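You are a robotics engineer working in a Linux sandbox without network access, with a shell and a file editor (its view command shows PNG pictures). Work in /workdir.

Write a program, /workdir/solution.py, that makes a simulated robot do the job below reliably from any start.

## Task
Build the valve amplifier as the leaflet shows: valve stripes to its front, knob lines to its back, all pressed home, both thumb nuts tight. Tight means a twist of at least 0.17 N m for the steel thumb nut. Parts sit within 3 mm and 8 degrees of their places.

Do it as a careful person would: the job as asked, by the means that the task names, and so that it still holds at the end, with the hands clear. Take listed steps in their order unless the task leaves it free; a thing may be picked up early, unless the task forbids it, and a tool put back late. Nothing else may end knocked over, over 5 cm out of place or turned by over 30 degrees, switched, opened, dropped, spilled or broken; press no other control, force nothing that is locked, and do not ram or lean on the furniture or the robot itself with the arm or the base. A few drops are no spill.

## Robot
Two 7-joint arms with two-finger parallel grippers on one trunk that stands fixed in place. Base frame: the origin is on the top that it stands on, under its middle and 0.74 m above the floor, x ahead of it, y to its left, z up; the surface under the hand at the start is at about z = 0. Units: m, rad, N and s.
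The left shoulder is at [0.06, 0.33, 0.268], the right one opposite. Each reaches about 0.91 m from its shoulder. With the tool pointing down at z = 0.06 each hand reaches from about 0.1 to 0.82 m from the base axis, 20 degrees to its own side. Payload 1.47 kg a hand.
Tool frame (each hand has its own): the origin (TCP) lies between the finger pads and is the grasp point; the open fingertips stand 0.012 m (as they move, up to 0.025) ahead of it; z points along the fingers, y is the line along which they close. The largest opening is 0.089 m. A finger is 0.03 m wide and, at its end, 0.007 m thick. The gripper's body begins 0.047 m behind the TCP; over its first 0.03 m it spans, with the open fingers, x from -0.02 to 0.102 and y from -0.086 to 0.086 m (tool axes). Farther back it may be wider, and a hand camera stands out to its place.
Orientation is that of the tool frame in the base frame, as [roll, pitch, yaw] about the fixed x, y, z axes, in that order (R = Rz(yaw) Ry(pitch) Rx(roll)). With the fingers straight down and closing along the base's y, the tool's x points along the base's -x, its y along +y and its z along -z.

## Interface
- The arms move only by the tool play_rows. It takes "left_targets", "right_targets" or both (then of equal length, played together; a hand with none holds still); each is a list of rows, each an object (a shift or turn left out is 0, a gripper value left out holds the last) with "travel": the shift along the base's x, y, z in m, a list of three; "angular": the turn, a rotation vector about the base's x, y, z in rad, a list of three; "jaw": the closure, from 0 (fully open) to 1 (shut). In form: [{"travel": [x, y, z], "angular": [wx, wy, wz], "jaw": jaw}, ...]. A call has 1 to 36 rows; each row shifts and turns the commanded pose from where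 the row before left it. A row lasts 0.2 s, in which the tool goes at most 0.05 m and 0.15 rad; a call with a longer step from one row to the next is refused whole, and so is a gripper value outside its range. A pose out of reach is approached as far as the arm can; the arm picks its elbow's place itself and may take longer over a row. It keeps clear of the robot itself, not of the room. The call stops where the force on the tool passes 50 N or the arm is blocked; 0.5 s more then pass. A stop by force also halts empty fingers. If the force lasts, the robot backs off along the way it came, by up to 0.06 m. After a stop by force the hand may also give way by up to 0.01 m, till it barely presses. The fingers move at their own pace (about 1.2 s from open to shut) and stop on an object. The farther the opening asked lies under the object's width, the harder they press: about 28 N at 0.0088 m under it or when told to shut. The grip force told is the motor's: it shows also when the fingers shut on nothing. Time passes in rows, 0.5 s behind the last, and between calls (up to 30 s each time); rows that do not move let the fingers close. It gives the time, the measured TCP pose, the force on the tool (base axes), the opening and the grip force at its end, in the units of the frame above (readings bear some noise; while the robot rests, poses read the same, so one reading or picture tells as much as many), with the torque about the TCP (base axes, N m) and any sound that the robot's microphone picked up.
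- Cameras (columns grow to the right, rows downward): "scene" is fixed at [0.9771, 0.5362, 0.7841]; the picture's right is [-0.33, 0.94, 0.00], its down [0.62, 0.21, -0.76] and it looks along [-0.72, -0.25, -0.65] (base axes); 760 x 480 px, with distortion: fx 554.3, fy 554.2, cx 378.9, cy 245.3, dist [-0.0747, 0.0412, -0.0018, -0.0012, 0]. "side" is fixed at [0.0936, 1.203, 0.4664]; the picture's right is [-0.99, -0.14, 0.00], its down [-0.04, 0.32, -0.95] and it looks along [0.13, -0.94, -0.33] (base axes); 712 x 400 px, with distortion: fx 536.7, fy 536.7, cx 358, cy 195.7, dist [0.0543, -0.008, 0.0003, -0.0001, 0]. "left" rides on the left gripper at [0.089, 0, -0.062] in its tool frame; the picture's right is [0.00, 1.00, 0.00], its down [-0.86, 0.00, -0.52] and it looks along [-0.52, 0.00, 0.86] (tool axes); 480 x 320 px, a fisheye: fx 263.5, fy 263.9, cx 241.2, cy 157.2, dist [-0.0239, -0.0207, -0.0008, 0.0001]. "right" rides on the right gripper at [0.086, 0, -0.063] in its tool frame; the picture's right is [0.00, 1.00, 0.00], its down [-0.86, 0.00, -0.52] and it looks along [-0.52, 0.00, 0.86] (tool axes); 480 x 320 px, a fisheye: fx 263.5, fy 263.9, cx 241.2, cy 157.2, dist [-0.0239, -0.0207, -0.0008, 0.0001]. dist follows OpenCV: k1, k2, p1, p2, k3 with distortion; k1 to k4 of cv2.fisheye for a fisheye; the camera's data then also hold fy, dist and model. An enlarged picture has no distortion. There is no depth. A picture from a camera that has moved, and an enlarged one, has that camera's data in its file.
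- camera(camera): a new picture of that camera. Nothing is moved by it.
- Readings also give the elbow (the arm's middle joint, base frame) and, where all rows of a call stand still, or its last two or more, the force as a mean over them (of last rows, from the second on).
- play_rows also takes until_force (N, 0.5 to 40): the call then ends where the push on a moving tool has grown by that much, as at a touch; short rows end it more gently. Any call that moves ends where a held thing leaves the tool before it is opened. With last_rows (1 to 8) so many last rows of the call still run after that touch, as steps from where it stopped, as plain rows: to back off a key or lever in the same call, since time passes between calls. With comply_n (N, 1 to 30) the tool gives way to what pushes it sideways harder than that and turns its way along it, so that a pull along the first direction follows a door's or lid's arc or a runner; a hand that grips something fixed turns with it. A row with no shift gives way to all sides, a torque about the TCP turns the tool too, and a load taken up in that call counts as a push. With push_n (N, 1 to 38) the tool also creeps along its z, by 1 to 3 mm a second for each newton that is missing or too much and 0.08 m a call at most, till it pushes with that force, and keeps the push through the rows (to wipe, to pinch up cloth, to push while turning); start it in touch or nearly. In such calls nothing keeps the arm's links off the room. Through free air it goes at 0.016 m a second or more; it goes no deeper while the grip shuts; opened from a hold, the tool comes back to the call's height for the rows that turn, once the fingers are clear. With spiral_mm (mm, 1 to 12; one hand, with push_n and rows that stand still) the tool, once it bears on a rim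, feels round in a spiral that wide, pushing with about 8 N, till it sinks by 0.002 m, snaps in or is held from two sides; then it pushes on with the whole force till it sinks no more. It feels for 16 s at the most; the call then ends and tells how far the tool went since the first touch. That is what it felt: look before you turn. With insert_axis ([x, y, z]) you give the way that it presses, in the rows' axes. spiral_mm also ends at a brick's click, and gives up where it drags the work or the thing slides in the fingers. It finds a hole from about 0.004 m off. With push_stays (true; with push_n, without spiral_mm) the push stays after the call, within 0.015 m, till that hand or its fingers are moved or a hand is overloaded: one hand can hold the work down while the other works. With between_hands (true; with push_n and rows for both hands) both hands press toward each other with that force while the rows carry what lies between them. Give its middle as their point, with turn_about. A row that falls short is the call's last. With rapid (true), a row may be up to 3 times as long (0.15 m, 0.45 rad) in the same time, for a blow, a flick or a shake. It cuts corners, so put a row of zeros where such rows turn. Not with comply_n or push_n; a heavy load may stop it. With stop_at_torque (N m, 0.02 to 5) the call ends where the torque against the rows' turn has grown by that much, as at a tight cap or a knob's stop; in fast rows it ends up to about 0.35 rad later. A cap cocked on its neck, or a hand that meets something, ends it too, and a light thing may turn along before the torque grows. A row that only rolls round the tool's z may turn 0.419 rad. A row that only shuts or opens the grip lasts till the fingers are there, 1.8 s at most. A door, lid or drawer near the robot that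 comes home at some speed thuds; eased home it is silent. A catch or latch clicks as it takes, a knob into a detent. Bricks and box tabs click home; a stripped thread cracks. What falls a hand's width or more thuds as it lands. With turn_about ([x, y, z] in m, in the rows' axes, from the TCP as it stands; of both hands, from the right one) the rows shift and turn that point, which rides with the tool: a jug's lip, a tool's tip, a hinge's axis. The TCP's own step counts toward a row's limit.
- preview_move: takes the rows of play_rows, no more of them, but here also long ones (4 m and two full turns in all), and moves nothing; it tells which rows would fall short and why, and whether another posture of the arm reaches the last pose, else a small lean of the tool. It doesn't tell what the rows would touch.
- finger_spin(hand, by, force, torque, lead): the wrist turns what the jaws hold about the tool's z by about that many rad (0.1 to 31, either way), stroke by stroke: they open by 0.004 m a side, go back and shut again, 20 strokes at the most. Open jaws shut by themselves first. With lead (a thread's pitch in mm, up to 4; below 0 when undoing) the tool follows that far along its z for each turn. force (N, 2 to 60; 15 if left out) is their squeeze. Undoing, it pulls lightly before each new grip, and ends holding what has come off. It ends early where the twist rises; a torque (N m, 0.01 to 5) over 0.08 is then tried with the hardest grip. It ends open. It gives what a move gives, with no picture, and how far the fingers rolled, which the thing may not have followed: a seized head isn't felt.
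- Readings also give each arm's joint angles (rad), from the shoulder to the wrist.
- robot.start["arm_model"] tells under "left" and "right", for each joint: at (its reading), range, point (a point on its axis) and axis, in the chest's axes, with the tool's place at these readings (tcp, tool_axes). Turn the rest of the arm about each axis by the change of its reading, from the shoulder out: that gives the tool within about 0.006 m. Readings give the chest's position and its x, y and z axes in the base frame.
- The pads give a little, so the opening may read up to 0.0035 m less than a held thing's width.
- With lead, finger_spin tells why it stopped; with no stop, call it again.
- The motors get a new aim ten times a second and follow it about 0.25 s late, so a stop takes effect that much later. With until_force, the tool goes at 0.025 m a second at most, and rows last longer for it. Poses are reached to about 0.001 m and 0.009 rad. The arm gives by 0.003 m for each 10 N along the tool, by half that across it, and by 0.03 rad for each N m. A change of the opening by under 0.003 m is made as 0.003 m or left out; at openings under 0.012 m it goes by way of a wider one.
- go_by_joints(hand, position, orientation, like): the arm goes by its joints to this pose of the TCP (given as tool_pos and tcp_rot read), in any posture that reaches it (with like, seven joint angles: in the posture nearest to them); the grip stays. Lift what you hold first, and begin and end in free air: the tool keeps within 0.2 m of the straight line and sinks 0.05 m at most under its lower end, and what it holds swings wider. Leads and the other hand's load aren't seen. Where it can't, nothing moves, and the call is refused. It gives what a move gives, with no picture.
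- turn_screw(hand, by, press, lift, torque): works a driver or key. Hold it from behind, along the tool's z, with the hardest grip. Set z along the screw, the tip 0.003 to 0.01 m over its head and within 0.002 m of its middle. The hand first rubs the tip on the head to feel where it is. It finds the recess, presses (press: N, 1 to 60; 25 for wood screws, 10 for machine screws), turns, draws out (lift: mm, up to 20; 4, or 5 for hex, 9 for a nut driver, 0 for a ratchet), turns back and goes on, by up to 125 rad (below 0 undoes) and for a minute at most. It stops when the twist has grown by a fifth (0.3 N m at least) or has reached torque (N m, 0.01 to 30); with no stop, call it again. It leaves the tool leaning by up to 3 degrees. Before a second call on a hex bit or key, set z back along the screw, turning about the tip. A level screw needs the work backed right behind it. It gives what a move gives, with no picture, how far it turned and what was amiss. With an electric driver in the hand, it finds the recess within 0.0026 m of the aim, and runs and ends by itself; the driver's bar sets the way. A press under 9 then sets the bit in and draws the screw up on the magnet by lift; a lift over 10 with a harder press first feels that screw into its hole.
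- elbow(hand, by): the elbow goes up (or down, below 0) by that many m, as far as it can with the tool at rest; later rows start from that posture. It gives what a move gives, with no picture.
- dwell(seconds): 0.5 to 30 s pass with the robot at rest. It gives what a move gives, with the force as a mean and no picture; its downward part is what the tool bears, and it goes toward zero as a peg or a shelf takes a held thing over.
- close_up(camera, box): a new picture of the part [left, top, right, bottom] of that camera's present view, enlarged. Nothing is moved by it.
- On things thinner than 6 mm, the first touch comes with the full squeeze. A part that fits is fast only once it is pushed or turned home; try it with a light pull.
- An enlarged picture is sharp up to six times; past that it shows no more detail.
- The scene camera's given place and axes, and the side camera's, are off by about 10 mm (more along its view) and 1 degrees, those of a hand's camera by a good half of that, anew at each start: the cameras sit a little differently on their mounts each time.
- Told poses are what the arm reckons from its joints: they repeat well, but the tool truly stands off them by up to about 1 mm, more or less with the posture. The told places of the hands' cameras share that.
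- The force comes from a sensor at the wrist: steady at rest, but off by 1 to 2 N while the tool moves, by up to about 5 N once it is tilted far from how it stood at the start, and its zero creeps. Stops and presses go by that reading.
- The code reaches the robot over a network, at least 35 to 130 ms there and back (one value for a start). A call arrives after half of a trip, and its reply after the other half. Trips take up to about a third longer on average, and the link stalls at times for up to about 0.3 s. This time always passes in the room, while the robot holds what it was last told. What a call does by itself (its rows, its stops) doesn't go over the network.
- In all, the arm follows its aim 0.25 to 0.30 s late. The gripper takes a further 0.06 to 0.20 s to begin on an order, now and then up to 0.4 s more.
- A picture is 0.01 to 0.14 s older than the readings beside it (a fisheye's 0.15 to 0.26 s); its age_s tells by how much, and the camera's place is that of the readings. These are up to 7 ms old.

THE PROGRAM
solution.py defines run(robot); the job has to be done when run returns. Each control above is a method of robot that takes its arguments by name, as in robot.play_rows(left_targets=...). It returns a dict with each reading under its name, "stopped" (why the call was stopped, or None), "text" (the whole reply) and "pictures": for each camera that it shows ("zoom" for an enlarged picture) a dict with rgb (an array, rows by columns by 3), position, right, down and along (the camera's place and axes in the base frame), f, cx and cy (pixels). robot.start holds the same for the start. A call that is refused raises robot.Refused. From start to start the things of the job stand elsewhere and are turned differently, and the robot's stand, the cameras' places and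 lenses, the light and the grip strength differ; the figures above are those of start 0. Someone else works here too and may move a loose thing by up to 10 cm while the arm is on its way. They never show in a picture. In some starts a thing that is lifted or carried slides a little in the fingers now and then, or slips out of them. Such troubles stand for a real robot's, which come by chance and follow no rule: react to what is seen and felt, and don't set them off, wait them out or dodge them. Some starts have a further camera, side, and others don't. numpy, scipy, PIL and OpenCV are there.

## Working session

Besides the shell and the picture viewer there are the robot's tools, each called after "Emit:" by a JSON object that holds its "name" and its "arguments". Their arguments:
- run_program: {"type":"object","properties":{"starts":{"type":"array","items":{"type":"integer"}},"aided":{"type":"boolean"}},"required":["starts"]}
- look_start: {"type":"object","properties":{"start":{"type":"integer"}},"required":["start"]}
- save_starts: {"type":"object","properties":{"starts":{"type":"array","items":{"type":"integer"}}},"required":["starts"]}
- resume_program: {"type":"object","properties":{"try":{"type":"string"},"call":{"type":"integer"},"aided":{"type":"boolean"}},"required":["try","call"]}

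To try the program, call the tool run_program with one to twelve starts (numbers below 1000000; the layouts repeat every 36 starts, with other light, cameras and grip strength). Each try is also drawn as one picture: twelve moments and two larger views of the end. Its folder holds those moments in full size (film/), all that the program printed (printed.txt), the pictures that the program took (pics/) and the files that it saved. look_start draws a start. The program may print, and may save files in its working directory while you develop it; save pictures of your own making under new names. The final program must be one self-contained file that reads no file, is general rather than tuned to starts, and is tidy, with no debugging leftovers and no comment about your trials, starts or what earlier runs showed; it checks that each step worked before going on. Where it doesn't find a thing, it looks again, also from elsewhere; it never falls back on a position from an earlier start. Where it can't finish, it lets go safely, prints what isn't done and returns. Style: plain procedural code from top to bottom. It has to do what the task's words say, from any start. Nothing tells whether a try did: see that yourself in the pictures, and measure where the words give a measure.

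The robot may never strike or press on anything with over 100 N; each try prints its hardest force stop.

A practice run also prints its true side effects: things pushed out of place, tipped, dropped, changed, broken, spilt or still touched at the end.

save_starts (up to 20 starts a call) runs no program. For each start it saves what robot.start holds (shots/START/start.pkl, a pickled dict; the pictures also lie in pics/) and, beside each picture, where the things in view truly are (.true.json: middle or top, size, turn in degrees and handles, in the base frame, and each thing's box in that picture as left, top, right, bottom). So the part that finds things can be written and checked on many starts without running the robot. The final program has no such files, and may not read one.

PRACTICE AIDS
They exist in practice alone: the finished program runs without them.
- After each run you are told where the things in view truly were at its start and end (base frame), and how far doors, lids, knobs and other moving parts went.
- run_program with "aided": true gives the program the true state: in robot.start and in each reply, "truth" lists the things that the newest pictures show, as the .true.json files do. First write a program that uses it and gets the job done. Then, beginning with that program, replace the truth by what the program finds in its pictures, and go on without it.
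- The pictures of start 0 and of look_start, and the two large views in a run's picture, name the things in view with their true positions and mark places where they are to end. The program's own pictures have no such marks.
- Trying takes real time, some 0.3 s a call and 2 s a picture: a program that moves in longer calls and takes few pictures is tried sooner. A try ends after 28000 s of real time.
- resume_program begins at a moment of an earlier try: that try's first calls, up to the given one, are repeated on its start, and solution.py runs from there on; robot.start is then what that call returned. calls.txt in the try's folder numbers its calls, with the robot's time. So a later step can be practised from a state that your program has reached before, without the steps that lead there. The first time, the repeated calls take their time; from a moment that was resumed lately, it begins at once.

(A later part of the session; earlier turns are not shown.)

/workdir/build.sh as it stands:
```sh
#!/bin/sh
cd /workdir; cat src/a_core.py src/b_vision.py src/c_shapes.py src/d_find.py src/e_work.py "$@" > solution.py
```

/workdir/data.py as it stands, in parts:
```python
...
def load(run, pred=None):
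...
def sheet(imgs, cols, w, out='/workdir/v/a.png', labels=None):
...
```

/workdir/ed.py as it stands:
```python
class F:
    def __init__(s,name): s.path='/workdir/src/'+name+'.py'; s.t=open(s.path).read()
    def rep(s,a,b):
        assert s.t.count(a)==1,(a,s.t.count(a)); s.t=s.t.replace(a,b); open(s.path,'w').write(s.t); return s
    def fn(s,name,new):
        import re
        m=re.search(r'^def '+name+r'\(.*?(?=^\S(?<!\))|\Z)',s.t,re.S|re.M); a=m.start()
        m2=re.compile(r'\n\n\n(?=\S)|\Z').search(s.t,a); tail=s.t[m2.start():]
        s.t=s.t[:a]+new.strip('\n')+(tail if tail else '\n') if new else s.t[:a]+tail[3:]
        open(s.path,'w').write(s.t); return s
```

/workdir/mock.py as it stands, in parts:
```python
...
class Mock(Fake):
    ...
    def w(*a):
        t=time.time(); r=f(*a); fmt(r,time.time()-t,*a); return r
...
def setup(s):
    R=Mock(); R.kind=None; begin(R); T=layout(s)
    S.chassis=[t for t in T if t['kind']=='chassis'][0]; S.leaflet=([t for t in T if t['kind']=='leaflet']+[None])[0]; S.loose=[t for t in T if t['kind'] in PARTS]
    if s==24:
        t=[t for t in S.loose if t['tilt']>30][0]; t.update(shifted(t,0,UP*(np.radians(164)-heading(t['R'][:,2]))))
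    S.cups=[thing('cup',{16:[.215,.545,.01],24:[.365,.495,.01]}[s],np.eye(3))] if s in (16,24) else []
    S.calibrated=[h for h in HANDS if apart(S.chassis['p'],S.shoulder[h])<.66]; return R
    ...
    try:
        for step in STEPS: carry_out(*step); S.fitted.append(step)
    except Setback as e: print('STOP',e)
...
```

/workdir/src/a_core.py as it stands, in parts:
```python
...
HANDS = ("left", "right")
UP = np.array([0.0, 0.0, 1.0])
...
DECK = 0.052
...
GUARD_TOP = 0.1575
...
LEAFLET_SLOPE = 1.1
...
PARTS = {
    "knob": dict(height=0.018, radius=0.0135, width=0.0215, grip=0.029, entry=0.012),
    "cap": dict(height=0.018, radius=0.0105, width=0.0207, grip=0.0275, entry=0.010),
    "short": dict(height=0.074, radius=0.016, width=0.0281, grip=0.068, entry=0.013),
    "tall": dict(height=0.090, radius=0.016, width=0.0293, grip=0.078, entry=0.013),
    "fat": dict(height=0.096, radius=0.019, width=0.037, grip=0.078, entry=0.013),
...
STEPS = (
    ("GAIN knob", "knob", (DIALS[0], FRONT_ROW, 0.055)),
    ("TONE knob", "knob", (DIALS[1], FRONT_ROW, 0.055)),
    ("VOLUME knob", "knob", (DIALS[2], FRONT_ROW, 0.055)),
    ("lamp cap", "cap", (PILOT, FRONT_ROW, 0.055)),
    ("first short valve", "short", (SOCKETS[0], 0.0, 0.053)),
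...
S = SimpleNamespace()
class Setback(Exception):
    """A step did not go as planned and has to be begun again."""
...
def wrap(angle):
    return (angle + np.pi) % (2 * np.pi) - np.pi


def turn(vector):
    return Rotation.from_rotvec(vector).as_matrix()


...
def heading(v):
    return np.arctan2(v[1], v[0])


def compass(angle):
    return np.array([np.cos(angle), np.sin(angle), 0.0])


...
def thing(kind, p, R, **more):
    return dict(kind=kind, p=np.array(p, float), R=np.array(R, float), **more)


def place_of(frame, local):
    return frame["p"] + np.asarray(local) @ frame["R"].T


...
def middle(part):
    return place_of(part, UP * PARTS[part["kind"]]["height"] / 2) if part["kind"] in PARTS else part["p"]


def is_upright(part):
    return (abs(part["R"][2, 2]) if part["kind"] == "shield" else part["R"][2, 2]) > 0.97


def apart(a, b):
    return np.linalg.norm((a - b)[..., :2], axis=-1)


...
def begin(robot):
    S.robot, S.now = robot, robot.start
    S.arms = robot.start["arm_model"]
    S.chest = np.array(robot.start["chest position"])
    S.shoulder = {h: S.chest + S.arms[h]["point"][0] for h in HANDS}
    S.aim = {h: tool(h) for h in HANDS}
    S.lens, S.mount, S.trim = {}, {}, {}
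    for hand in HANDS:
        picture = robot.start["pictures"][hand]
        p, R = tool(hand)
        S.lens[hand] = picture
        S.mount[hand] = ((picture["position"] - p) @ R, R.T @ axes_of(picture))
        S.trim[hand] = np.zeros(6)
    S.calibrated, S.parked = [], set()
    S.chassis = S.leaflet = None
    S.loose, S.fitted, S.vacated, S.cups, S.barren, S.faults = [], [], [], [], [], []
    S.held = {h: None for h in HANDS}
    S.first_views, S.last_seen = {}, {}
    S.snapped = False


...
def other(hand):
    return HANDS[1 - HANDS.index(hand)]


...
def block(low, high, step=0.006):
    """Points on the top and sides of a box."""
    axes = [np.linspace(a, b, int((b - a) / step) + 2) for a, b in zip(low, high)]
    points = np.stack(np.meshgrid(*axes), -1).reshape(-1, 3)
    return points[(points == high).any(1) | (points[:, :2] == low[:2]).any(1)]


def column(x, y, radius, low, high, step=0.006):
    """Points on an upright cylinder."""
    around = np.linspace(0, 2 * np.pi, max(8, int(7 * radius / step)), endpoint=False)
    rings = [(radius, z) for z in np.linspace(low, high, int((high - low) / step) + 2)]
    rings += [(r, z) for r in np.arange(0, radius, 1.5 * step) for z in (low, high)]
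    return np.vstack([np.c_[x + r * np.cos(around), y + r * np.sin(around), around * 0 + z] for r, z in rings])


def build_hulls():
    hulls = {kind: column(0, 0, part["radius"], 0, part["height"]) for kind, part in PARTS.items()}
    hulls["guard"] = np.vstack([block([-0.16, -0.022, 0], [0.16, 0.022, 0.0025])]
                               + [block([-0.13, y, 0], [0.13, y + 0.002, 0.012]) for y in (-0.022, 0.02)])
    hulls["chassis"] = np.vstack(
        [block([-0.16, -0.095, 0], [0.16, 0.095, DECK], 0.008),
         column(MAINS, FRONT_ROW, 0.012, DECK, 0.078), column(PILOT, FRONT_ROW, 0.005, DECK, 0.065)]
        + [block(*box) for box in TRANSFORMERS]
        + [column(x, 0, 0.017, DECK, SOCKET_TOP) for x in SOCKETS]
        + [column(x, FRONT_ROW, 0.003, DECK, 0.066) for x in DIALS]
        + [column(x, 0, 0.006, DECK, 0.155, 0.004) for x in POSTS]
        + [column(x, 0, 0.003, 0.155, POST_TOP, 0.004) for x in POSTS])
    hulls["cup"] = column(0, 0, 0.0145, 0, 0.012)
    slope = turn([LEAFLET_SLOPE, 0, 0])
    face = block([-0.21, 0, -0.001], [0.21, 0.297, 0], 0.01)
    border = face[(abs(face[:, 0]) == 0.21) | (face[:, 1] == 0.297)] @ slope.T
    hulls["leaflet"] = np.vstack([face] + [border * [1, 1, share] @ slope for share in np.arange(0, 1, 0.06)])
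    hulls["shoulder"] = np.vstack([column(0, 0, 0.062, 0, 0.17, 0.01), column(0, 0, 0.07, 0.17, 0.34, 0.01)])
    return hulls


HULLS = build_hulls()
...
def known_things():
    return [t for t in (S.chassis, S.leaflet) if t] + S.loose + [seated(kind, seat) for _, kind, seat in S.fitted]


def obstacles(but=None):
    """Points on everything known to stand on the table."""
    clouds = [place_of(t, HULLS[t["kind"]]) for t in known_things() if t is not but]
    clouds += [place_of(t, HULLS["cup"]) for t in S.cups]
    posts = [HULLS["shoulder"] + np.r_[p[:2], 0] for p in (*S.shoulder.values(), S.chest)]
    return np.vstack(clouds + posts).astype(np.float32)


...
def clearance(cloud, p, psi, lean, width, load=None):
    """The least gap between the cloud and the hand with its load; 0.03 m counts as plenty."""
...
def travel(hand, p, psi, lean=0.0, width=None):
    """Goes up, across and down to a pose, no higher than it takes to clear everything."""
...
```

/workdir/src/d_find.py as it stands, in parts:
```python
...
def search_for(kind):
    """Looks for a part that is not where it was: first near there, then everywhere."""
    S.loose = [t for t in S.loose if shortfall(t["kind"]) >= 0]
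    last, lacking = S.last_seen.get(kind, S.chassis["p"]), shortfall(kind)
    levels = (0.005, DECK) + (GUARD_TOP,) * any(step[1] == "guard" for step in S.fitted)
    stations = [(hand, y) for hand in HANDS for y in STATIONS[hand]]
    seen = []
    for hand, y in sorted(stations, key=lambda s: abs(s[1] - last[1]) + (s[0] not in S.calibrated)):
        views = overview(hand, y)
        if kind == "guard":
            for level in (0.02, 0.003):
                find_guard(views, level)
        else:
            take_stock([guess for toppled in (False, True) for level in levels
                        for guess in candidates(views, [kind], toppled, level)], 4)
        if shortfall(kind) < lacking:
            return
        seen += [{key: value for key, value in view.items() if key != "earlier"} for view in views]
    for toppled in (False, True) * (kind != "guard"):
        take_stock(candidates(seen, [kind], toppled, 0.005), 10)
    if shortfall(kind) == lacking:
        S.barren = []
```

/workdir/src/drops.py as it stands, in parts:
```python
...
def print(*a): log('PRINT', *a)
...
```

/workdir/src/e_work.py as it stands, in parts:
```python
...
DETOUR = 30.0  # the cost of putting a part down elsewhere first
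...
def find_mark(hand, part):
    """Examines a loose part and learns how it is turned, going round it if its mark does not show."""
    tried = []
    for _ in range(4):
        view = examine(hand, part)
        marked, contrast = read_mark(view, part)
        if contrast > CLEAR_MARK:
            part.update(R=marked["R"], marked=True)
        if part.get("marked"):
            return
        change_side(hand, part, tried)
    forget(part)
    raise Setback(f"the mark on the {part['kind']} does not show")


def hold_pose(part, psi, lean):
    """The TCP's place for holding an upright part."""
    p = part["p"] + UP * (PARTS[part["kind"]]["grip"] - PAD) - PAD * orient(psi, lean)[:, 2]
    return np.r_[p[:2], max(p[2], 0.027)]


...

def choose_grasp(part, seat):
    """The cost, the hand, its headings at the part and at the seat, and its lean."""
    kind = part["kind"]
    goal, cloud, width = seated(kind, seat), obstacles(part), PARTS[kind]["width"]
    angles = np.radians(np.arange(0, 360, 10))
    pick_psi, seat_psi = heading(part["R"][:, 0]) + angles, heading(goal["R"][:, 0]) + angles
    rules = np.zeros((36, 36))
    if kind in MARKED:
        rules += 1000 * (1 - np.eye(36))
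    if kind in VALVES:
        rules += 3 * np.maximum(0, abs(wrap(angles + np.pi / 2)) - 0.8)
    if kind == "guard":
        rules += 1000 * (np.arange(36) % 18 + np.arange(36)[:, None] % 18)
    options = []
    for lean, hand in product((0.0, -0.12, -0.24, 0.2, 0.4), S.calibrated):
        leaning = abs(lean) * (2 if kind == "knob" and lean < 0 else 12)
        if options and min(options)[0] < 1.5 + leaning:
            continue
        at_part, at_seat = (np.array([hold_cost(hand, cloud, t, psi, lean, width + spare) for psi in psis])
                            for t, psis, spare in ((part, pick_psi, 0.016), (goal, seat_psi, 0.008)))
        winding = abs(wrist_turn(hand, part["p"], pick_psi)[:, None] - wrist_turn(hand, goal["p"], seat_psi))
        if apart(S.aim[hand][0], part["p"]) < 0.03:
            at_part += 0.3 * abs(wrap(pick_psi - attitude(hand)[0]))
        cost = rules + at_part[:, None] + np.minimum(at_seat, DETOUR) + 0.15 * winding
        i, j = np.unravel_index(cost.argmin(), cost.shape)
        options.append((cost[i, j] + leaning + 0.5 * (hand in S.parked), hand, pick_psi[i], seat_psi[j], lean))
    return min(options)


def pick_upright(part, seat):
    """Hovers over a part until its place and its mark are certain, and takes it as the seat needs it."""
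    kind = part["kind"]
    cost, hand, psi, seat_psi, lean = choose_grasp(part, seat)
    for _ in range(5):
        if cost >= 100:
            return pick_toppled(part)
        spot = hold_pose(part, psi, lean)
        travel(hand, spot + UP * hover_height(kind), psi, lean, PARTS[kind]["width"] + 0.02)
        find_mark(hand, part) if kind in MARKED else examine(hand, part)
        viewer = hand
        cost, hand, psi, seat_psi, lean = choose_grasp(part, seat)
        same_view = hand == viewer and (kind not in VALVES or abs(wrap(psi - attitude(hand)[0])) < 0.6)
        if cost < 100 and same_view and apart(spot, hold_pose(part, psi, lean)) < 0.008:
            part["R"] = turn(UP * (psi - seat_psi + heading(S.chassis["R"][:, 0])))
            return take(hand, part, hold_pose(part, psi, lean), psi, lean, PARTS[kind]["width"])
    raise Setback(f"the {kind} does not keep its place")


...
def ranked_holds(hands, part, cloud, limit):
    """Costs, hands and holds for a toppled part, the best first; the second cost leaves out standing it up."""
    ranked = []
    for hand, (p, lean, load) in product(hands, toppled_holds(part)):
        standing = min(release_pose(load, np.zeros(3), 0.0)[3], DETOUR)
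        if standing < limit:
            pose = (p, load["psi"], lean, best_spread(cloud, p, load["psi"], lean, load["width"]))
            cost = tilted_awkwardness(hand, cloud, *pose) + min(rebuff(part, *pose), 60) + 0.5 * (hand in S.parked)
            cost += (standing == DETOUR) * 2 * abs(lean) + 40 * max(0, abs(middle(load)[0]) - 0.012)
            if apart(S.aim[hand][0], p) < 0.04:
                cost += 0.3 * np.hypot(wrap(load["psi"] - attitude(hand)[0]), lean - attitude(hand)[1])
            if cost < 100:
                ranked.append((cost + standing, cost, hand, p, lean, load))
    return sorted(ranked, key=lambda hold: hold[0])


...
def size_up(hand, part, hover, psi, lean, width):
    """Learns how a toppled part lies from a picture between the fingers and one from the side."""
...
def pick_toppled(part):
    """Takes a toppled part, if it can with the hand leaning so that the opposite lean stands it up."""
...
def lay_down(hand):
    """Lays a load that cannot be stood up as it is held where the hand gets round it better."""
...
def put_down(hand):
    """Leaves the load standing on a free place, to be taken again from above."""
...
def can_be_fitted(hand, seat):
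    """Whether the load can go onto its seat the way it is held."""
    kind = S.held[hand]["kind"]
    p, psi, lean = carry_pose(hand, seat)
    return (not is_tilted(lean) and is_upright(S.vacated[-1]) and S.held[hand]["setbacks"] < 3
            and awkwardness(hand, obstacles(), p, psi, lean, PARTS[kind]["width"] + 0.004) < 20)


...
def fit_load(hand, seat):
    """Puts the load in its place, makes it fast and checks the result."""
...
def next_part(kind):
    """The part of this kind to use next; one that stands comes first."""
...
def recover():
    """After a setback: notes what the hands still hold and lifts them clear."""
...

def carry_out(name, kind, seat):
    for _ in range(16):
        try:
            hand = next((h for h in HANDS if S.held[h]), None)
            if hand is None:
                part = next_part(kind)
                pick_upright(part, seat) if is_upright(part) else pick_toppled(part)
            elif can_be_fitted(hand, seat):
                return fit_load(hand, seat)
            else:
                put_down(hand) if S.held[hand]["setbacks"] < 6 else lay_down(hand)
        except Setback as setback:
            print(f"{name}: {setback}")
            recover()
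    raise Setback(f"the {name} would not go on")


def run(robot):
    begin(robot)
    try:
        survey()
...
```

View /workdir/runs/027_start257/film.png

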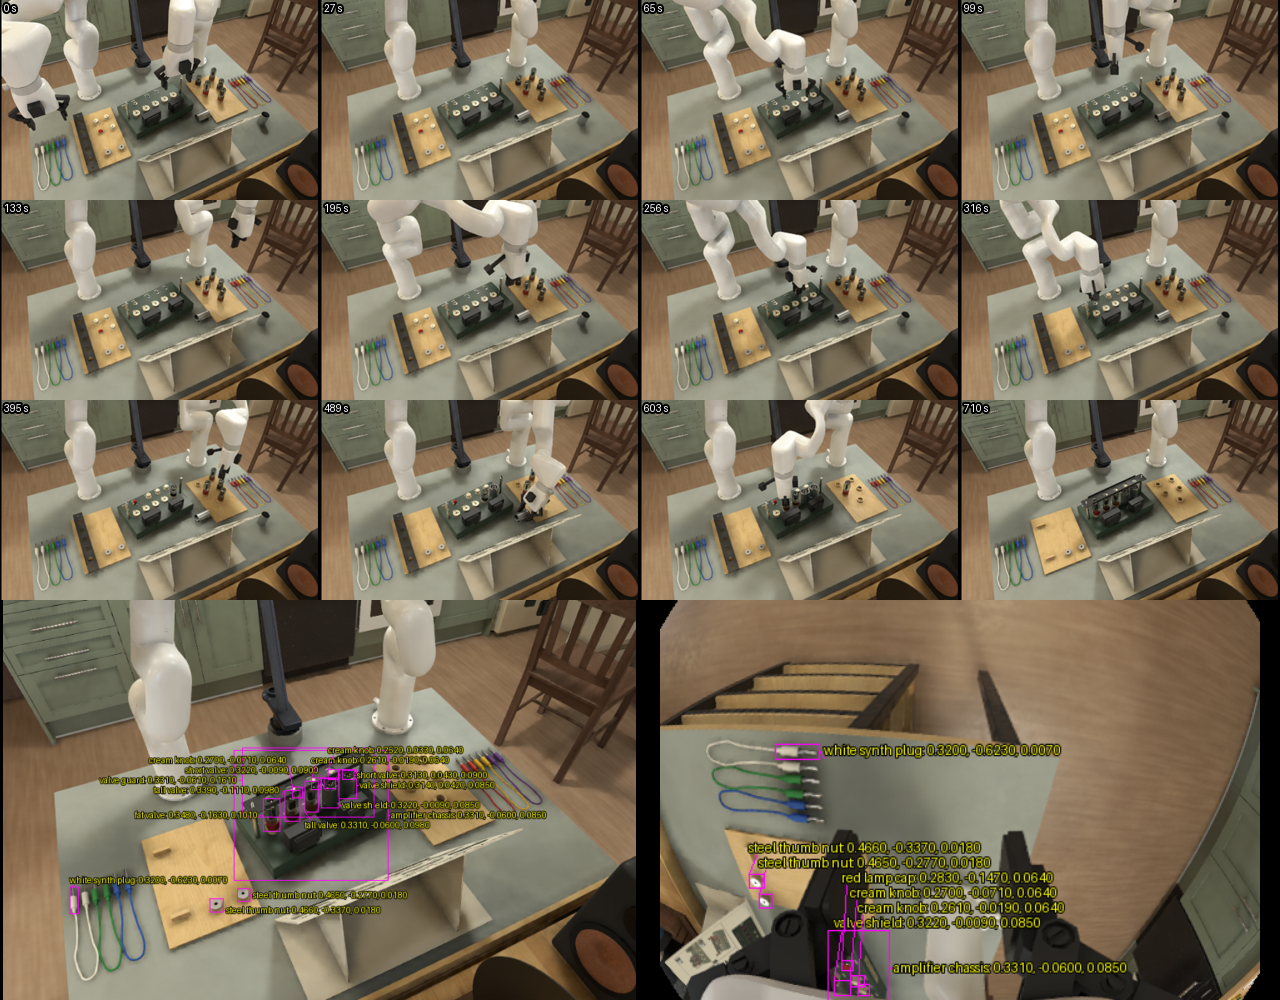

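```bash
cd /workdir && cat > q1.py <<'E'
from mock import *
R=setup(5)
print(S.chassis['p'],S.leaflet and S.leaflet['p'],[t['p'] for t in S.loose if t['kind']=='nut'])
S.chassis=thing('chassis',[.331,-.06,0],turn(UP*np.radians(-80)))
S.loose=[thing('nut',[.465,-.277,.009],np.eye(3)),thing('nut',[.466,-.337,.009],np.eye(3))]
S.fitted=list(STEPS[:12])
for d in (0,.002,.004,-.002,-.004):
  for h in HANDS:
    S.parked={other(h)}
    part=S.loose[0]; part['R']=turn(UP*d*40)
    c,hand,psi,sp,lean=choose_grasp(part,STEPS[12][2]); p=hold_pose(part,psi,lean)
    print(round(c,1),hand,np.degrees(psi).round(),lean,[round(float(clearance(obstacles(part),p+UP*z,psi,lean,.045)),4) for z in (0,.02,.045,.07)])
E
python q1.py
```

```text
Traceback (most recent call last):
  File "/workdir/q1.py", line 1, in <module>
    from mock import *
  File "/workdir/mock.py", line 33, in <module>
    _take=take
          ^^^^
NameError: name 'take' is not defined. Did you mean: 'Fake'?
```

```bash
cd /workdir && cat runs/027_start251/printed.txt; ls runs/027_start251/pics | wc -l; head -5 runs/027_start251/calls.txt; cat runs/027_start251/pics/007_zoom.json | head -30
```

```text
first shield: the left hand could not go on: stopped in row 9 (left hand): the held thing left the tool; the commanded pose is now the measured one
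The amplifier is built.
312
1 3.8 s go_by_joints
2 6.3 s go_by_joints
3 8.8 s play_rows
4 8.9 s camera
5 9.0 s close_up
{"position": [0.3823, 0.6987, 0.4497], "right": [1.0, -0.0033, 0.0002], "down": [-0.0032, -0.9752, 0.2212], "along": [-0.0006, -0.2212, -0.9752], "f": 418.9, "cx": 29.5, "cy": 389.5, "age_s": 0.239}
```

```bash
cd /workdir && sed -i "1s/.*/exec(open('mock.py').read().split(\"if __name__\")[0])/" q1.py && python q1.py
```

```text
[ 0.331 -0.06   0.   ] None [array([ 0.465 , -0.277 ,  0.0095]), array([ 0.466 , -0.337 ,  0.0095])]
2.8 right 140.0 0.0 [0.012, -0.0046, -0.0046, 0.0105]
2.3 right 140.0 0.0 [0.012, -0.0046, -0.0046, 0.0105]
2.8 right 135.0 0.0 [0.012, -0.0007, -0.0007, 0.0105]
2.3 right 135.0 0.0 [0.012, -0.0007, -0.0007, 0.0105]
2.8 right 139.0 0.0 [0.012, -0.0047, -0.0047, 0.0105]
2.3 right 139.0 0.0 [0.012, -0.0047, -0.0047, 0.0105]
2.8 right 135.0 0.0 [0.012, -0.0017, -0.0017, 0.0105]
2.3 right 135.0 0.0 [0.012, -0.0017, -0.0017, 0.0105]
2.8 right 141.0 0.0 [0.012, -0.0045, -0.0045, 0.0105]
2.3 right 141.0 0.0 [0.012, -0.0045, -0.0045, 0.0105]
```

```bash
cd /workdir && for r in 251 252 253; do ls runs/027_start$r/pics | grep png | grep -v zoom | tr '\n' ' '; echo; done
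```

```text
000_left.png 000_right.png 000_scene.png 000_side.png 005_left.png 010_left.png 014_left.png 020_left.png 024_left.png 033_right.png 037_right.png 260_left.png 
000_left.png 000_right.png 000_scene.png 000_side.png 006_left.png 010_left.png 015_left.png 021_left.png 025_left.png 034_right.png 038_right.png 171_left.png 276_left.png 
000_left.png 000_right.png 000_scene.png 000_side.png 006_left.png 010_left.png 015_left.png 021_left.png 025_left.png 034_right.png 038_right.png 268_left.png 
```

```bash
cd /workdir && cat > ps.py <<'E'
"""ps.py RUN from to [cols width] : sheet of a run's own pictures"""
import sys,glob,os,cv2
from data import sheet
def pics(run,a,b):
    fs=[f for f in sorted(glob.glob(f'/workdir/runs/{run}/pics/*.png')) if a<=int(os.path.basename(f).split('_')[0])<=b]
    return [cv2.imread(f)[...,::-1] for f in fs],[run[-3:]+' '+os.path.basename(f)[:-4] for f in fs]
I,L=[],[]
args=sys.argv[1:]
while len(args)>=3:
    i,l=pics(args[0],int(args[1]),int(args[2])); I+=i; L+=l; args=args[3:]
sheet(I,6,220,labels=L)
E
python ps.py 027_start251 250 275 027_start252 266 292
```

```text
(no output)
```

View /workdir/v/a.png

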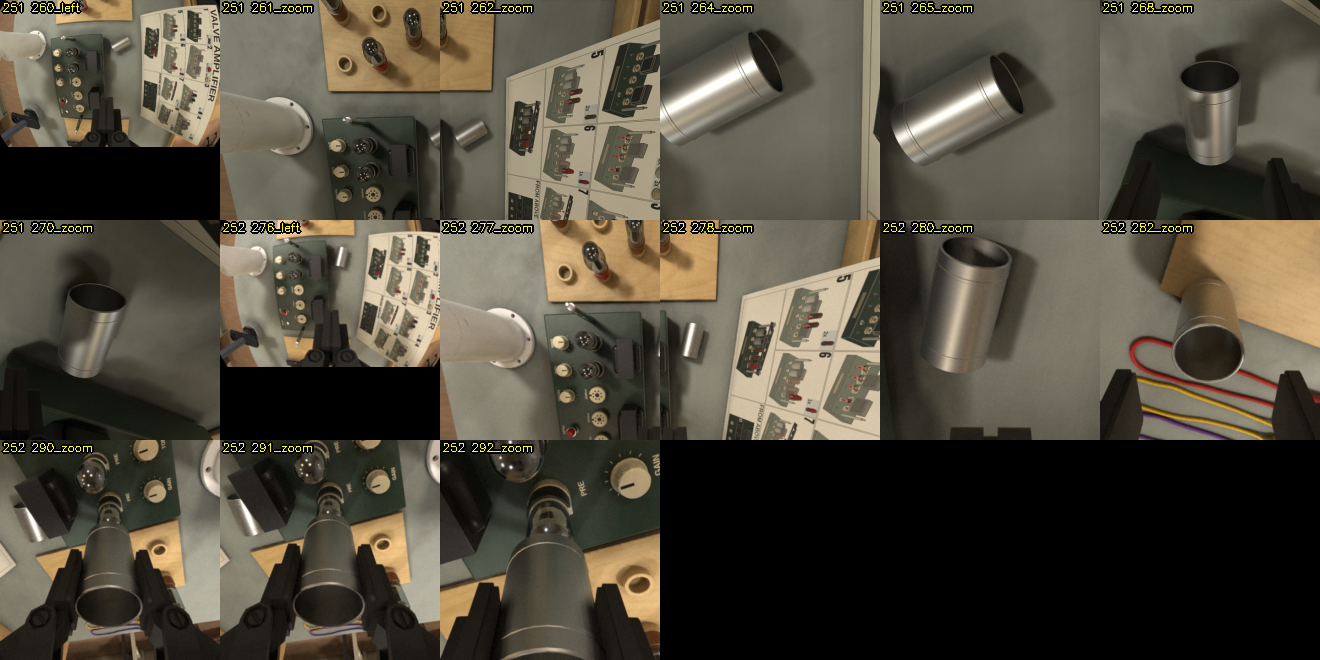

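```bash
cd /workdir && python - <<'E'
from ed import F
f=F('a_core')
f.rep('''    hulls["cup"] = column(0, 0, 0.0145, 0, 0.012)
''','''    hulls["under guard"] = block([-0.16, -0.022, DECK], [0.16, 0.022, 0.155], 0.008)
    hulls["cup"] = column(0, 0, 0.0145, 0, 0.012)
''')
f.fn('obstacles','''def is_fitted(kind):
    return any(step[1] == kind for step in S.fitted)


def obstacles(but=None):
    """Points on everything known to stand on the table; a hand from above cannot get under the guard."""
    clouds = [place_of(t, HULLS[t["kind"]]) for t in known_things() if t is not but]
    clouds += [place_of(t, HULLS["cup"]) for t in S.cups]
    if is_fitted("guard"):
        clouds.append(place_of(S.chassis, HULLS["under guard"]))
    posts = [HULLS["shoulder"] + np.r_[p[:2], 0] for p in (*S.shoulder.values(), S.chest)]
    return np.vstack(clouds + posts).astype(np.float32)
''')
f.rep('''    S.first_views, S.last_seen = {}, {}
''','''    S.first_views, S.last_seen = {}, {}
    S.approach, S.foiled = None, []
''')
F('d_find').rep('''(GUARD_TOP,) * any(step[1] == "guard" for step in S.fitted)''','''(GUARD_TOP,) * is_fitted("guard")''')
f=F('e_work')
f.rep('''def choose_grasp(part, seat):''','''def repetition(hand, psi):
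    """A cost for coming from a side from which this step has failed more than once."""
    failures = sum(abs(wrap(psi - failed)) < 0.6 for who, failed in S.foiled if who == hand)
    return 4 * np.maximum(0, failures - 1)


def choose_grasp(part, seat):''')
f.rep('''        if apart(S.aim[hand][0], part["p"]) < 0.03:
            at_part +=''','''        at_part += repetition(hand, pick_psi)
        if apart(S.aim[hand][0], part["p"]) < 0.03:
            at_part +=''')
f.rep('''        spot = hold_pose(part, psi, lean)
        travel(''','''        spot, S.approach = hold_pose(part, psi, lean), (hand, psi)
        travel(''')
f.rep('''            cost += (standing == DETOUR) * 2 * abs(lean) + 40 * max(0, abs(middle(load)[0]) - 0.012)
''','''            cost += (standing == DETOUR) * 2 * abs(lean) + 40 * max(0, abs(middle(load)[0]) - 0.012)
            cost += repetition(hand, load["psi"])
''')
f.rep('''    for _ in range(4):
        size_up(''','''    for _ in range(4):
        S.approach = (hand, load["psi"])
        size_up(''')
f.fn('carry_out','''def carry_out(name, kind, seat):
    S.foiled = []
    for _ in range(16):
        S.approach = None
        try:
            hand = next((h for h in HANDS if S.held[h]), None)
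            if hand is None:
                part = next_part(kind)
                pick_upright(part, seat) if is_upright(part) else pick_toppled(part)
            elif can_be_fitted(hand, seat):
                return fit_load(hand, seat)
            else:
                put_down(hand) if S.held[hand]["setbacks"] < 6 else lay_down(hand)
        except Setback as setback:
            print(f"{name}: {setback}")
            if S.approach:
                S.foiled.append(S.approach)
            recover()
    raise Setback(f"the {name} would not go on")
''')
E
python q1.py; tail -12 mock.py; cat src/nospin.py
```

```text
[ 0.331 -0.06   0.   ] None [array([ 0.465 , -0.277 ,  0.0095]), array([ 0.466 , -0.337 ,  0.0095])]
2.8 right 320.0 0.0 [0.0157, 0.0181, 0.03, 0.03]
2.3 right 320.0 0.0 [0.0157, 0.0181, 0.03, 0.03]
2.8 right 315.0 0.0 [0.0176, 0.0198, 0.03, 0.03]
2.3 right 315.0 0.0 [0.0176, 0.0198, 0.03, 0.03]
2.8 right 319.0 0.0 [0.016, 0.0183, 0.03, 0.03]
2.3 right 319.0 0.0 [0.016, 0.0183, 0.03, 0.03]
2.8 right 315.0 0.0 [0.0173, 0.0195, 0.03, 0.03]
2.3 right 315.0 0.0 [0.0173, 0.0195, 0.03, 0.03]
2.8 right 321.0 0.0 [0.0155, 0.0179, 0.03, 0.03]
2.3 right 321.0 0.0 [0.0155, 0.0179, 0.03, 0.03]
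    S.calibrated=[h for h in HANDS if apart(S.chassis['p'],S.shoulder[h])<.66]; return R
if __name__=='__main__':
  say('take',lambda r,t,h,part,p,psi,lean,w:print(f"{h[0]}:{part['kind']} {np.degrees(wrist_turn(h,p,psi)):.0f}/{lean:.2f}",end=' '))
  say('lower_onto',lambda r,t,h,seat:print(f"-> {np.degrees(wrist_turn(h,S.aim[h][0],attitude(h)[0])):.0f} c{awkwardness(h,obstacles(),S.aim[h][0],*attitude(h),opening(h)+.008):.1f} |",end=' '))
  say('choose_toppled_hold',lambda r,t,p:print(f"\n  HOLD lean {r[2]} w {r[3]['width']} mid {middle(r[3]).round(3)} stand {release_pose(r[3], np.zeros(3), 0.)[3]:.1f} {t:.1f}s",end=' '))
  say('put_down',lambda r,t,h:print(f"PUT {S.loose[-1]['p'].round(2)} {np.degrees(wrist_turn(h,S.aim[h][0],attitude(h)[0])):.0f}/{attitude(h)[1]:.2f} {t:.1f}s"))
  for s in map(int,sys.argv[1:]):
    R=setup(s); t0=time.time(); print('==',s)
    try:
        for step in STEPS: carry_out(*step); S.fitted.append(step)
    except Setback as e: print('STOP',e)
    print('\n cpu %.0f sim %.0f'%(time.time()-t0,R.t))
tighten = _nospin
```

```bash
cd /workdir && export OMP_NUM_THREADS=1 && cat > q2.py <<'E'
exec(open('mock.py').read().split("if __name__")[0])
import builtins
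MSG=[]
def print(*a): MSG.append(' '.join(map(str,a)))
worst=[]
_cg=choose_grasp
def choose_grasp(p,s):
    r=_cg(p,s); worst.append((round(float(r[0]),1),p['kind'])); return r
for seed in map(int,sys.argv[1:]):
    s=seed%36; rng=np.random.default_rng(seed); R=setup(s); t0=time.time(); MSG.clear(); worst.clear()
    if S.leaflet is None:
        S.leaflet=thing('leaflet',[.535+.05*(s in(5,15)),.2-.25*(s in (5,15)),0],turn(UP*-np.pi/2)@turn([LEAFLET_SLOPE,0,0]))
    for t in S.loose:
        t['p']=t['p']+np.r_[rng.normal(0,.0005,2),0]
        if t['kind'] in('nut','cap','shield') and is_upright(t): t['R']=turn(UP*rng.uniform(0,7))
    moved=''
    if seed>=72:
      for _ in range(200):
        t=rng.choice([t for t in S.loose if t['kind'] in('nut','cap','shield','knob') and is_upright(t)])
        p=t['p']+rng.uniform(.04,.1)*compass(rng.uniform(0,7)); cl=obstacles(t)
        if apart(cl[cl[:,2]<.08],p).min()>PARTS[t['kind']]['radius']+.012:
            t['p']=p; t['R']=turn(UP*rng.uniform(0,7)); moved=f"{t['kind']}{p.round(2)}"; break
    try:
        for step in STEPS: carry_out(*step); S.fitted.append(step)
    except Setback as e: print('STOP',e)
    builtins.print(seed,s,moved,'cpu %.0f'%(time.time()-t0),[w for w in worst if w[0]>8][:4],MSG[:3],MSG[-1:] if len(MSG)>3 else '',flush=True)
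E
python - <<'E'
exec(open('/workdir/mock.py').read().split("if __name__")[0])
for s in (0,1,3,5,15,33):
    setup(s); print(s, S.leaflet and (S.leaflet['p'],np.degrees(heading(S.leaflet['R'][:,0]))))
E
(timeout 500 python q2.py $(seq 36 2 71) > o0.txt 2>&1 & timeout 500 python q2.py $(seq 37 2 71) > o1.txt 2>&1; wait); cat o0.txt o1.txt
```

```text
0 None
1 (array([0.50555879, 0.1896322 , 0.        ]), np.float64(-88.0))
3 (array([0.54863225, 0.19105042, 0.        ]), np.float64(-92.99999999999999))
5 None
15 (array([ 0.55763225, -0.04805042,  0.        ]), np.float64(-87.0))
33 (array([0.50086721, 0.19558947, 0.        ]), np.float64(-85.0))
36 0  cpu 11 [] [] 
38 2  cpu 22 [] [] 
40 4  cpu 23 [] [] 
42 6  cpu 10 [] [] 
44 8  cpu 12 [] [] 
46 10  cpu 25 [] [] 
48 12  cpu 13 [] [] 
50 14  cpu 12 [] [] 
52 16  cpu 24 [] [] 
54 18  cpu 12 [] [] 
56 20  cpu 13 [] [] 
58 22  cpu 10 [] [] 
60 24  cpu 33 [] [] 
62 26  cpu 13 [] [] 
64 28  cpu 11 [] [] 
66 30  cpu 13 [] [] 
68 32  cpu 14 [] [] 
70 34  cpu 24 [] [] 
37 1  cpu 11 [] [] 
39 3  cpu 11 [] [] 
41 5  cpu 20 [] [] 
43 7  cpu 22 [] [] 
45 9  cpu 10 [] [] 
47 11  cpu 14 [] [] 
49 13  cpu 12 [] [] 
51 15  cpu 9 [] [] 
53 17  cpu 24 [] [] 
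55 19  cpu 13 [] [] 
57 21  cpu 34 [] [] 
59 23  cpu 12 [] [] 
61 25  cpu 13 [] [] 
63 27  cpu 12 [] [] 
65 29  cpu 13 [] [] 
67 31  cpu 13 [] [] 
69 33  cpu 13 [] [] 
71 35  cpu 24 [] [] 
```

```bash
cd /workdir && export OMP_NUM_THREADS=1 && ./build.sh src/dev.py && (nohup nice python q2.py $(seq 72 179) > fz.txt 2>&1 &)
```

```text
(no output)
```

Emit:
{"name": "run_program", "arguments": {"starts": [251,252,257,258], "aided": true}}

```text
start 251: the program ran to its end; ended at 1059 s after 411 calls; force stops 0; side effects: none; picture: runs/028_start251/film.png
truly, at the start (base frame, m): amplifier chassis middle [0.268, 0.187, 0.085], turned -88.0 degrees; valve shield middle [0.335, 0.667, 0.023], turned 178.0 degrees; valve shield middle [0.458, 0.297, 0.033], turned 173.0 degrees; valve guard middle [0.32, -0.165, 0.031], turned 0.0 degrees; short valve middle [0.215, 0.455, 0.047], turned -65.0 degrees; short valve middle [0.29, 0.545, 0.047], turned -120.0 degrees; tall valve middle [0.215, 0.545, 0.055], turned -80.0 degrees; tall valve middle [0.36, 0.5, 0.055], turned -105.0 degrees; fat valve middle [0.29, 0.455, 0.058], turned -55.0 degrees; cream knob middle [0.204, -0.043, 0.018], turned -72.0 degrees; cream knob middle [0.22, -0.09, 0.018], turned -110.0 degrees; cream knob middle [0.3, -0.03, 0.018], turned -130.0 degrees; red lamp cap middle [0.3, -0.09, 0.018], turned -90.0 degrees; steel thumb nut middle [0.42, -0.03, 0.018], turned -90.0 degrees; steel thumb nut middle [0.42, -0.09, 0.018], turned -90.0 degrees; amplifier leaflet middle [0.608, 0.225, 0.133], turned -87.0 degrees
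truly, at the end (base frame, m): amplifier chassis middle [0.269, 0.187, 0.085], turned -88.0 degrees; valve shield middle [0.267, 0.237, 0.085], turned -69.0 degrees; valve shield middle [0.267, 0.29, 0.085], turned 162.0 degrees; valve guard middle [0.269, 0.188, 0.161], turned 92.0 degrees; short valve middle [0.266, 0.291, 0.09], turned -88.0 degrees; short valve middle [0.267, 0.239, 0.09], turned -89.0 degrees; tall valve middle [0.27, 0.135, 0.098], turned -88.0 degrees; tall valve middle [0.269, 0.187, 0.098], turned -88.0 degrees; fat valve middle [0.271, 0.083, 0.101], turned -89.0 degrees; cream knob middle [0.205, 0.237, 0.064], turned -88.0 degrees; cream knob middle [0.207, 0.184, 0.064], turned -88.0 degrees; cream knob middle [0.204, 0.29, 0.064], turned -89.0 degrees; red lamp cap middle [0.209, 0.107, 0.064], turned -85.0 degrees; steel thumb nut middle [0.265, 0.332, 0.166], turned -64.0 degrees; steel thumb nut middle [0.272, 0.042, 0.166], turned -106.0 degrees; yellow synth plug middle [0.27, 0.726, 0.007], turned -90.0 degrees
1059s The amplifier is built.

start 252: the program ran to its end; ended at 1497 s after 666 calls; force stops 0; side effects: none; picture: runs/028_start252/film.png
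truly, at the start (base frame, m): amplifier chassis middle [0.275, 0.218, 0.085], turned -88.0 degrees; valve shield middle [0.424, 0.598, 0.042], turned -110.0 degrees; valve shield middle [0.427, 0.25, 0.033], turned 56.0 degrees; valve guard middle [0.32, -0.165, 0.031], turned 0.0 degrees; short valve middle [0.209, 0.458, 0.047], turned -64.0 degrees; short valve middle [0.282, 0.549, 0.047], turned -119.0 degrees; tall valve middle [0.207, 0.548, 0.055], turned -79.0 degrees; tall valve middle [0.353, 0.506, 0.055], turned -104.0 degrees; fat valve middle [0.284, 0.459, 0.058], turned -54.0 degrees; cream knob middle [0.22, -0.03, 0.018], turned -60.0 degrees; cream knob middle [0.22, -0.09, 0.018], turned -110.0 degrees; cream knob middle [0.3, -0.03, 0.018], turned -130.0 degrees; red lamp cap middle [0.3, -0.09, 0.018], turned -90.0 degrees; steel thumb nut middle [0.42, -0.03, 0.018], turned -90.0 degrees; steel thumb nut middle [0.42, -0.09, 0.018], turned -90.0 degrees; amplifier leaflet middle [0.603, 0.205, 0.133], turned -94.0 degrees
truly, at the end (base frame, m): amplifier chassis middle [0.275, 0.218, 0.085], turned -88.0 degrees; valve shield middle [0.272, 0.27, 0.085], turned -160.0 degrees; valve shield middle [0.272, 0.323, 0.085], turned 16.0 degrees; valve guard middle [0.275, 0.217, 0.161], turned 93.0 degrees; short valve middle [0.27, 0.322, 0.09], turned -89.0 degrees; short valve middle [0.273, 0.27, 0.09], turned -87.0 degrees; tall valve middle [0.277, 0.166, 0.098], turned -89.0 degrees; tall valve middle [0.275, 0.218, 0.098], turned -89.0 degrees; fat valve middle [0.279, 0.114, 0.101], turned -88.0 degrees; cream knob middle [0.211, 0.268, 0.064], turned -87.0 degrees; cream knob middle [0.213, 0.215, 0.064], turned -87.0 degrees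; cream knob middle [0.208, 0.32, 0.064], turned -87.0 degrees; red lamp cap middle [0.216, 0.138, 0.064], turned -81.0 degrees; steel thumb nut middle [0.281, 0.073, 0.166], turned -2.0 degrees; steel thumb nut middle [0.269, 0.363, 0.166], turned -126.0 degrees; yellow synth plug middle [0.27, 0.727, 0.007], turned -90.0 degrees
615s left thumb nut: the left hand could not go on: stopped in row 5 (left hand): the held thing left the tool; the commanded pose is n
817s left thumb nut: the nut is not where it was
909s left thumb nut: the left hand could not go on: stopped in row 11 (left hand): the held thing left the tool; the commanded pose is 
1018s left thumb nut: the right hand could not go on: out of reach
1258s right thumb nut: the nut is not what it seemed from afar
1497s The amplifier is built.

start 257: the program ran to its end; ended at 1077 s after 437 calls; force stops 0; side effects: none; picture: runs/028_start257/film.png
truly, at the start (base frame, m): amplifier chassis middle [0.331, -0.06, 0.085], turned -80.0 degrees; valve shield middle [0.458, 0.129, 0.02], turned -175.0 degrees; valve shield middle [0.602, 0.374, 0.033], turned 12.0 degrees; valve guard middle [0.367, -0.414, 0.031], turned 1.0 degrees; short valve middle [0.261, 0.22, 0.047], turned -64.0 degrees; short valve middle [0.334, 0.312, 0.047], turned -119.0 degrees; tall valve middle [0.259, 0.31, 0.055], turned -79.0 degrees; tall valve middle [0.405, 0.268, 0.055], turned -104.0 degrees; fat valve middle [0.336, 0.222, 0.058], turned -54.0 degrees; cream knob middle [0.278, -0.293, 0.018], turned -64.0 degrees; cream knob middle [0.283, -0.344, 0.018], turned -156.0 degrees; cream knob middle [0.345, -0.28, 0.018], turned -129.0 degrees; red lamp cap middle [0.346, -0.34,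 0.018], turned -89.0 degrees; steel thumb nut middle [0.465, -0.277, 0.018], turned -89.0 degrees; steel thumb nut middle [0.466, -0.337, 0.018], turned -89.0 degrees; amplifier leaflet middle [0.635, -0.026, 0.133], turned -90.0 degrees
truly, at the end (base frame, m): amplifier chassis middle [0.331, -0.06, 0.085], turned -80.0 degrees; valve shield middle [0.321, -0.009, 0.085], turned -7.0 degrees; valve shield middle [0.313, 0.042, 0.085], turned -37.0 degrees; valve guard middle [0.331, -0.061, 0.161], turned 100.0 degrees; short valve middle [0.313, 0.043, 0.09], turned -80.0 degrees; short valve middle [0.322, -0.009, 0.09], turned -81.0 degrees; tall valve middle [0.339, -0.111, 0.098], turned -81.0 degrees; tall valve middle [0.331, -0.06, 0.098], turned -80.0 degrees; fat valve middle [0.348, -0.163, 0.101], turned -81.0 degrees; cream knob middle [0.261, -0.019, 0.064], turned -80.0 degrees; cream knob middle [0.27, -0.071, 0.064], turned -83.0 degrees; cream knob middle [0.252, 0.033, 0.064], turned -80.0 degrees; red lamp cap middle [0.283, -0.147, 0.064], turned -48.0 degrees; steel thumb nut middle [0.306, 0.083, 0.166], turned -61.0 degrees; steel thumb nut middle [0.355, -0.203, 0.166], turned -92.0 degrees; white synth plug middle [0.32, -0.623, 0.007], turned -90.0 degrees
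495s second shield: the shield is not where it was
1077s The amplifier is built.

start 258: the program ran to its end; ended at 971 s after 387 calls; force stops 0; side effects: none; picture: runs/028_start258/film.png
truly, at the start (base frame, m): amplifier chassis middle [0.292, 0.198, 0.085], turned -107.0 degrees; valve shield middle [0.348, 0.624, 0.033], turned -177.0 degrees; valve shield middle [0.492, 0.515, 0.033], turned -46.0 degrees; valve guard middle [0.32, -0.165, 0.031], turned 0.0 degrees; short valve middle [0.215, 0.455, 0.047], turned -65.0 degrees; short valve middle [0.29, 0.545, 0.047], turned -120.0 degrees; tall valve middle [0.215, 0.545, 0.055], turned -80.0 degrees; tall valve middle [0.36, 0.5, 0.055], turned -105.0 degrees; fat valve middle [0.29, 0.455, 0.058], turned -55.0 degrees; cream knob middle [0.206, -0.033, 0.018], turned 67.0 degrees; cream knob middle [0.22, -0.09, 0.018], turned -110.0 degrees; cream knob middle [0.3, -0.03, 0.018], turned -130.0 degrees; red lamp cap middle [0.3, -0.09, 0.018], turned -90.0 degrees; steel thumb nut middle [0.42, -0.03, 0.018], turned -90.0 degrees; steel thumb nut middle [0.42, -0.09, 0.018], turned -90.0 degrees; amplifier leaflet middle [0.615, 0.209, 0.133], turned -90.0 degrees
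truly, at the end (base frame, m): amplifier chassis middle [0.292, 0.198, 0.085], turned -107.0 degrees; valve shield middle [0.307, 0.247, 0.085], turned 123.0 degrees; valve shield middle [0.324, 0.297, 0.085], turned -76.0 degrees; valve guard middle [0.293, 0.199, 0.161], turned 73.0 degrees; short valve middle [0.324, 0.297, 0.09], turned -108.0 degrees; short valve middle [0.308, 0.248, 0.09], turned -108.0 degrees; tall valve middle [0.277, 0.148, 0.098], turned -109.0 degrees; tall valve middle [0.292, 0.198, 0.098], turned -109.0 degrees; fat valve middle [0.261, 0.099, 0.101], turned -107.0 degrees; cream knob middle [0.249, 0.266, 0.064], turned -108.0 degrees; cream knob middle [0.233, 0.216, 0.064], turned -107.0 degrees; cream knob middle [0.265, 0.317, 0.064], turned -108.0 degrees; red lamp cap middle [0.21, 0.142, 0.064], turned -82.0 degrees; steel thumb nut middle [0.336, 0.336, 0.166], turned -62.0 degrees; steel thumb nut middle [0.249, 0.06, 0.166], turned -119.0 degrees; yellow synth plug middle [0.27, 0.727, 0.007], turned -90.0 degrees
971s The amplifier is built.
```

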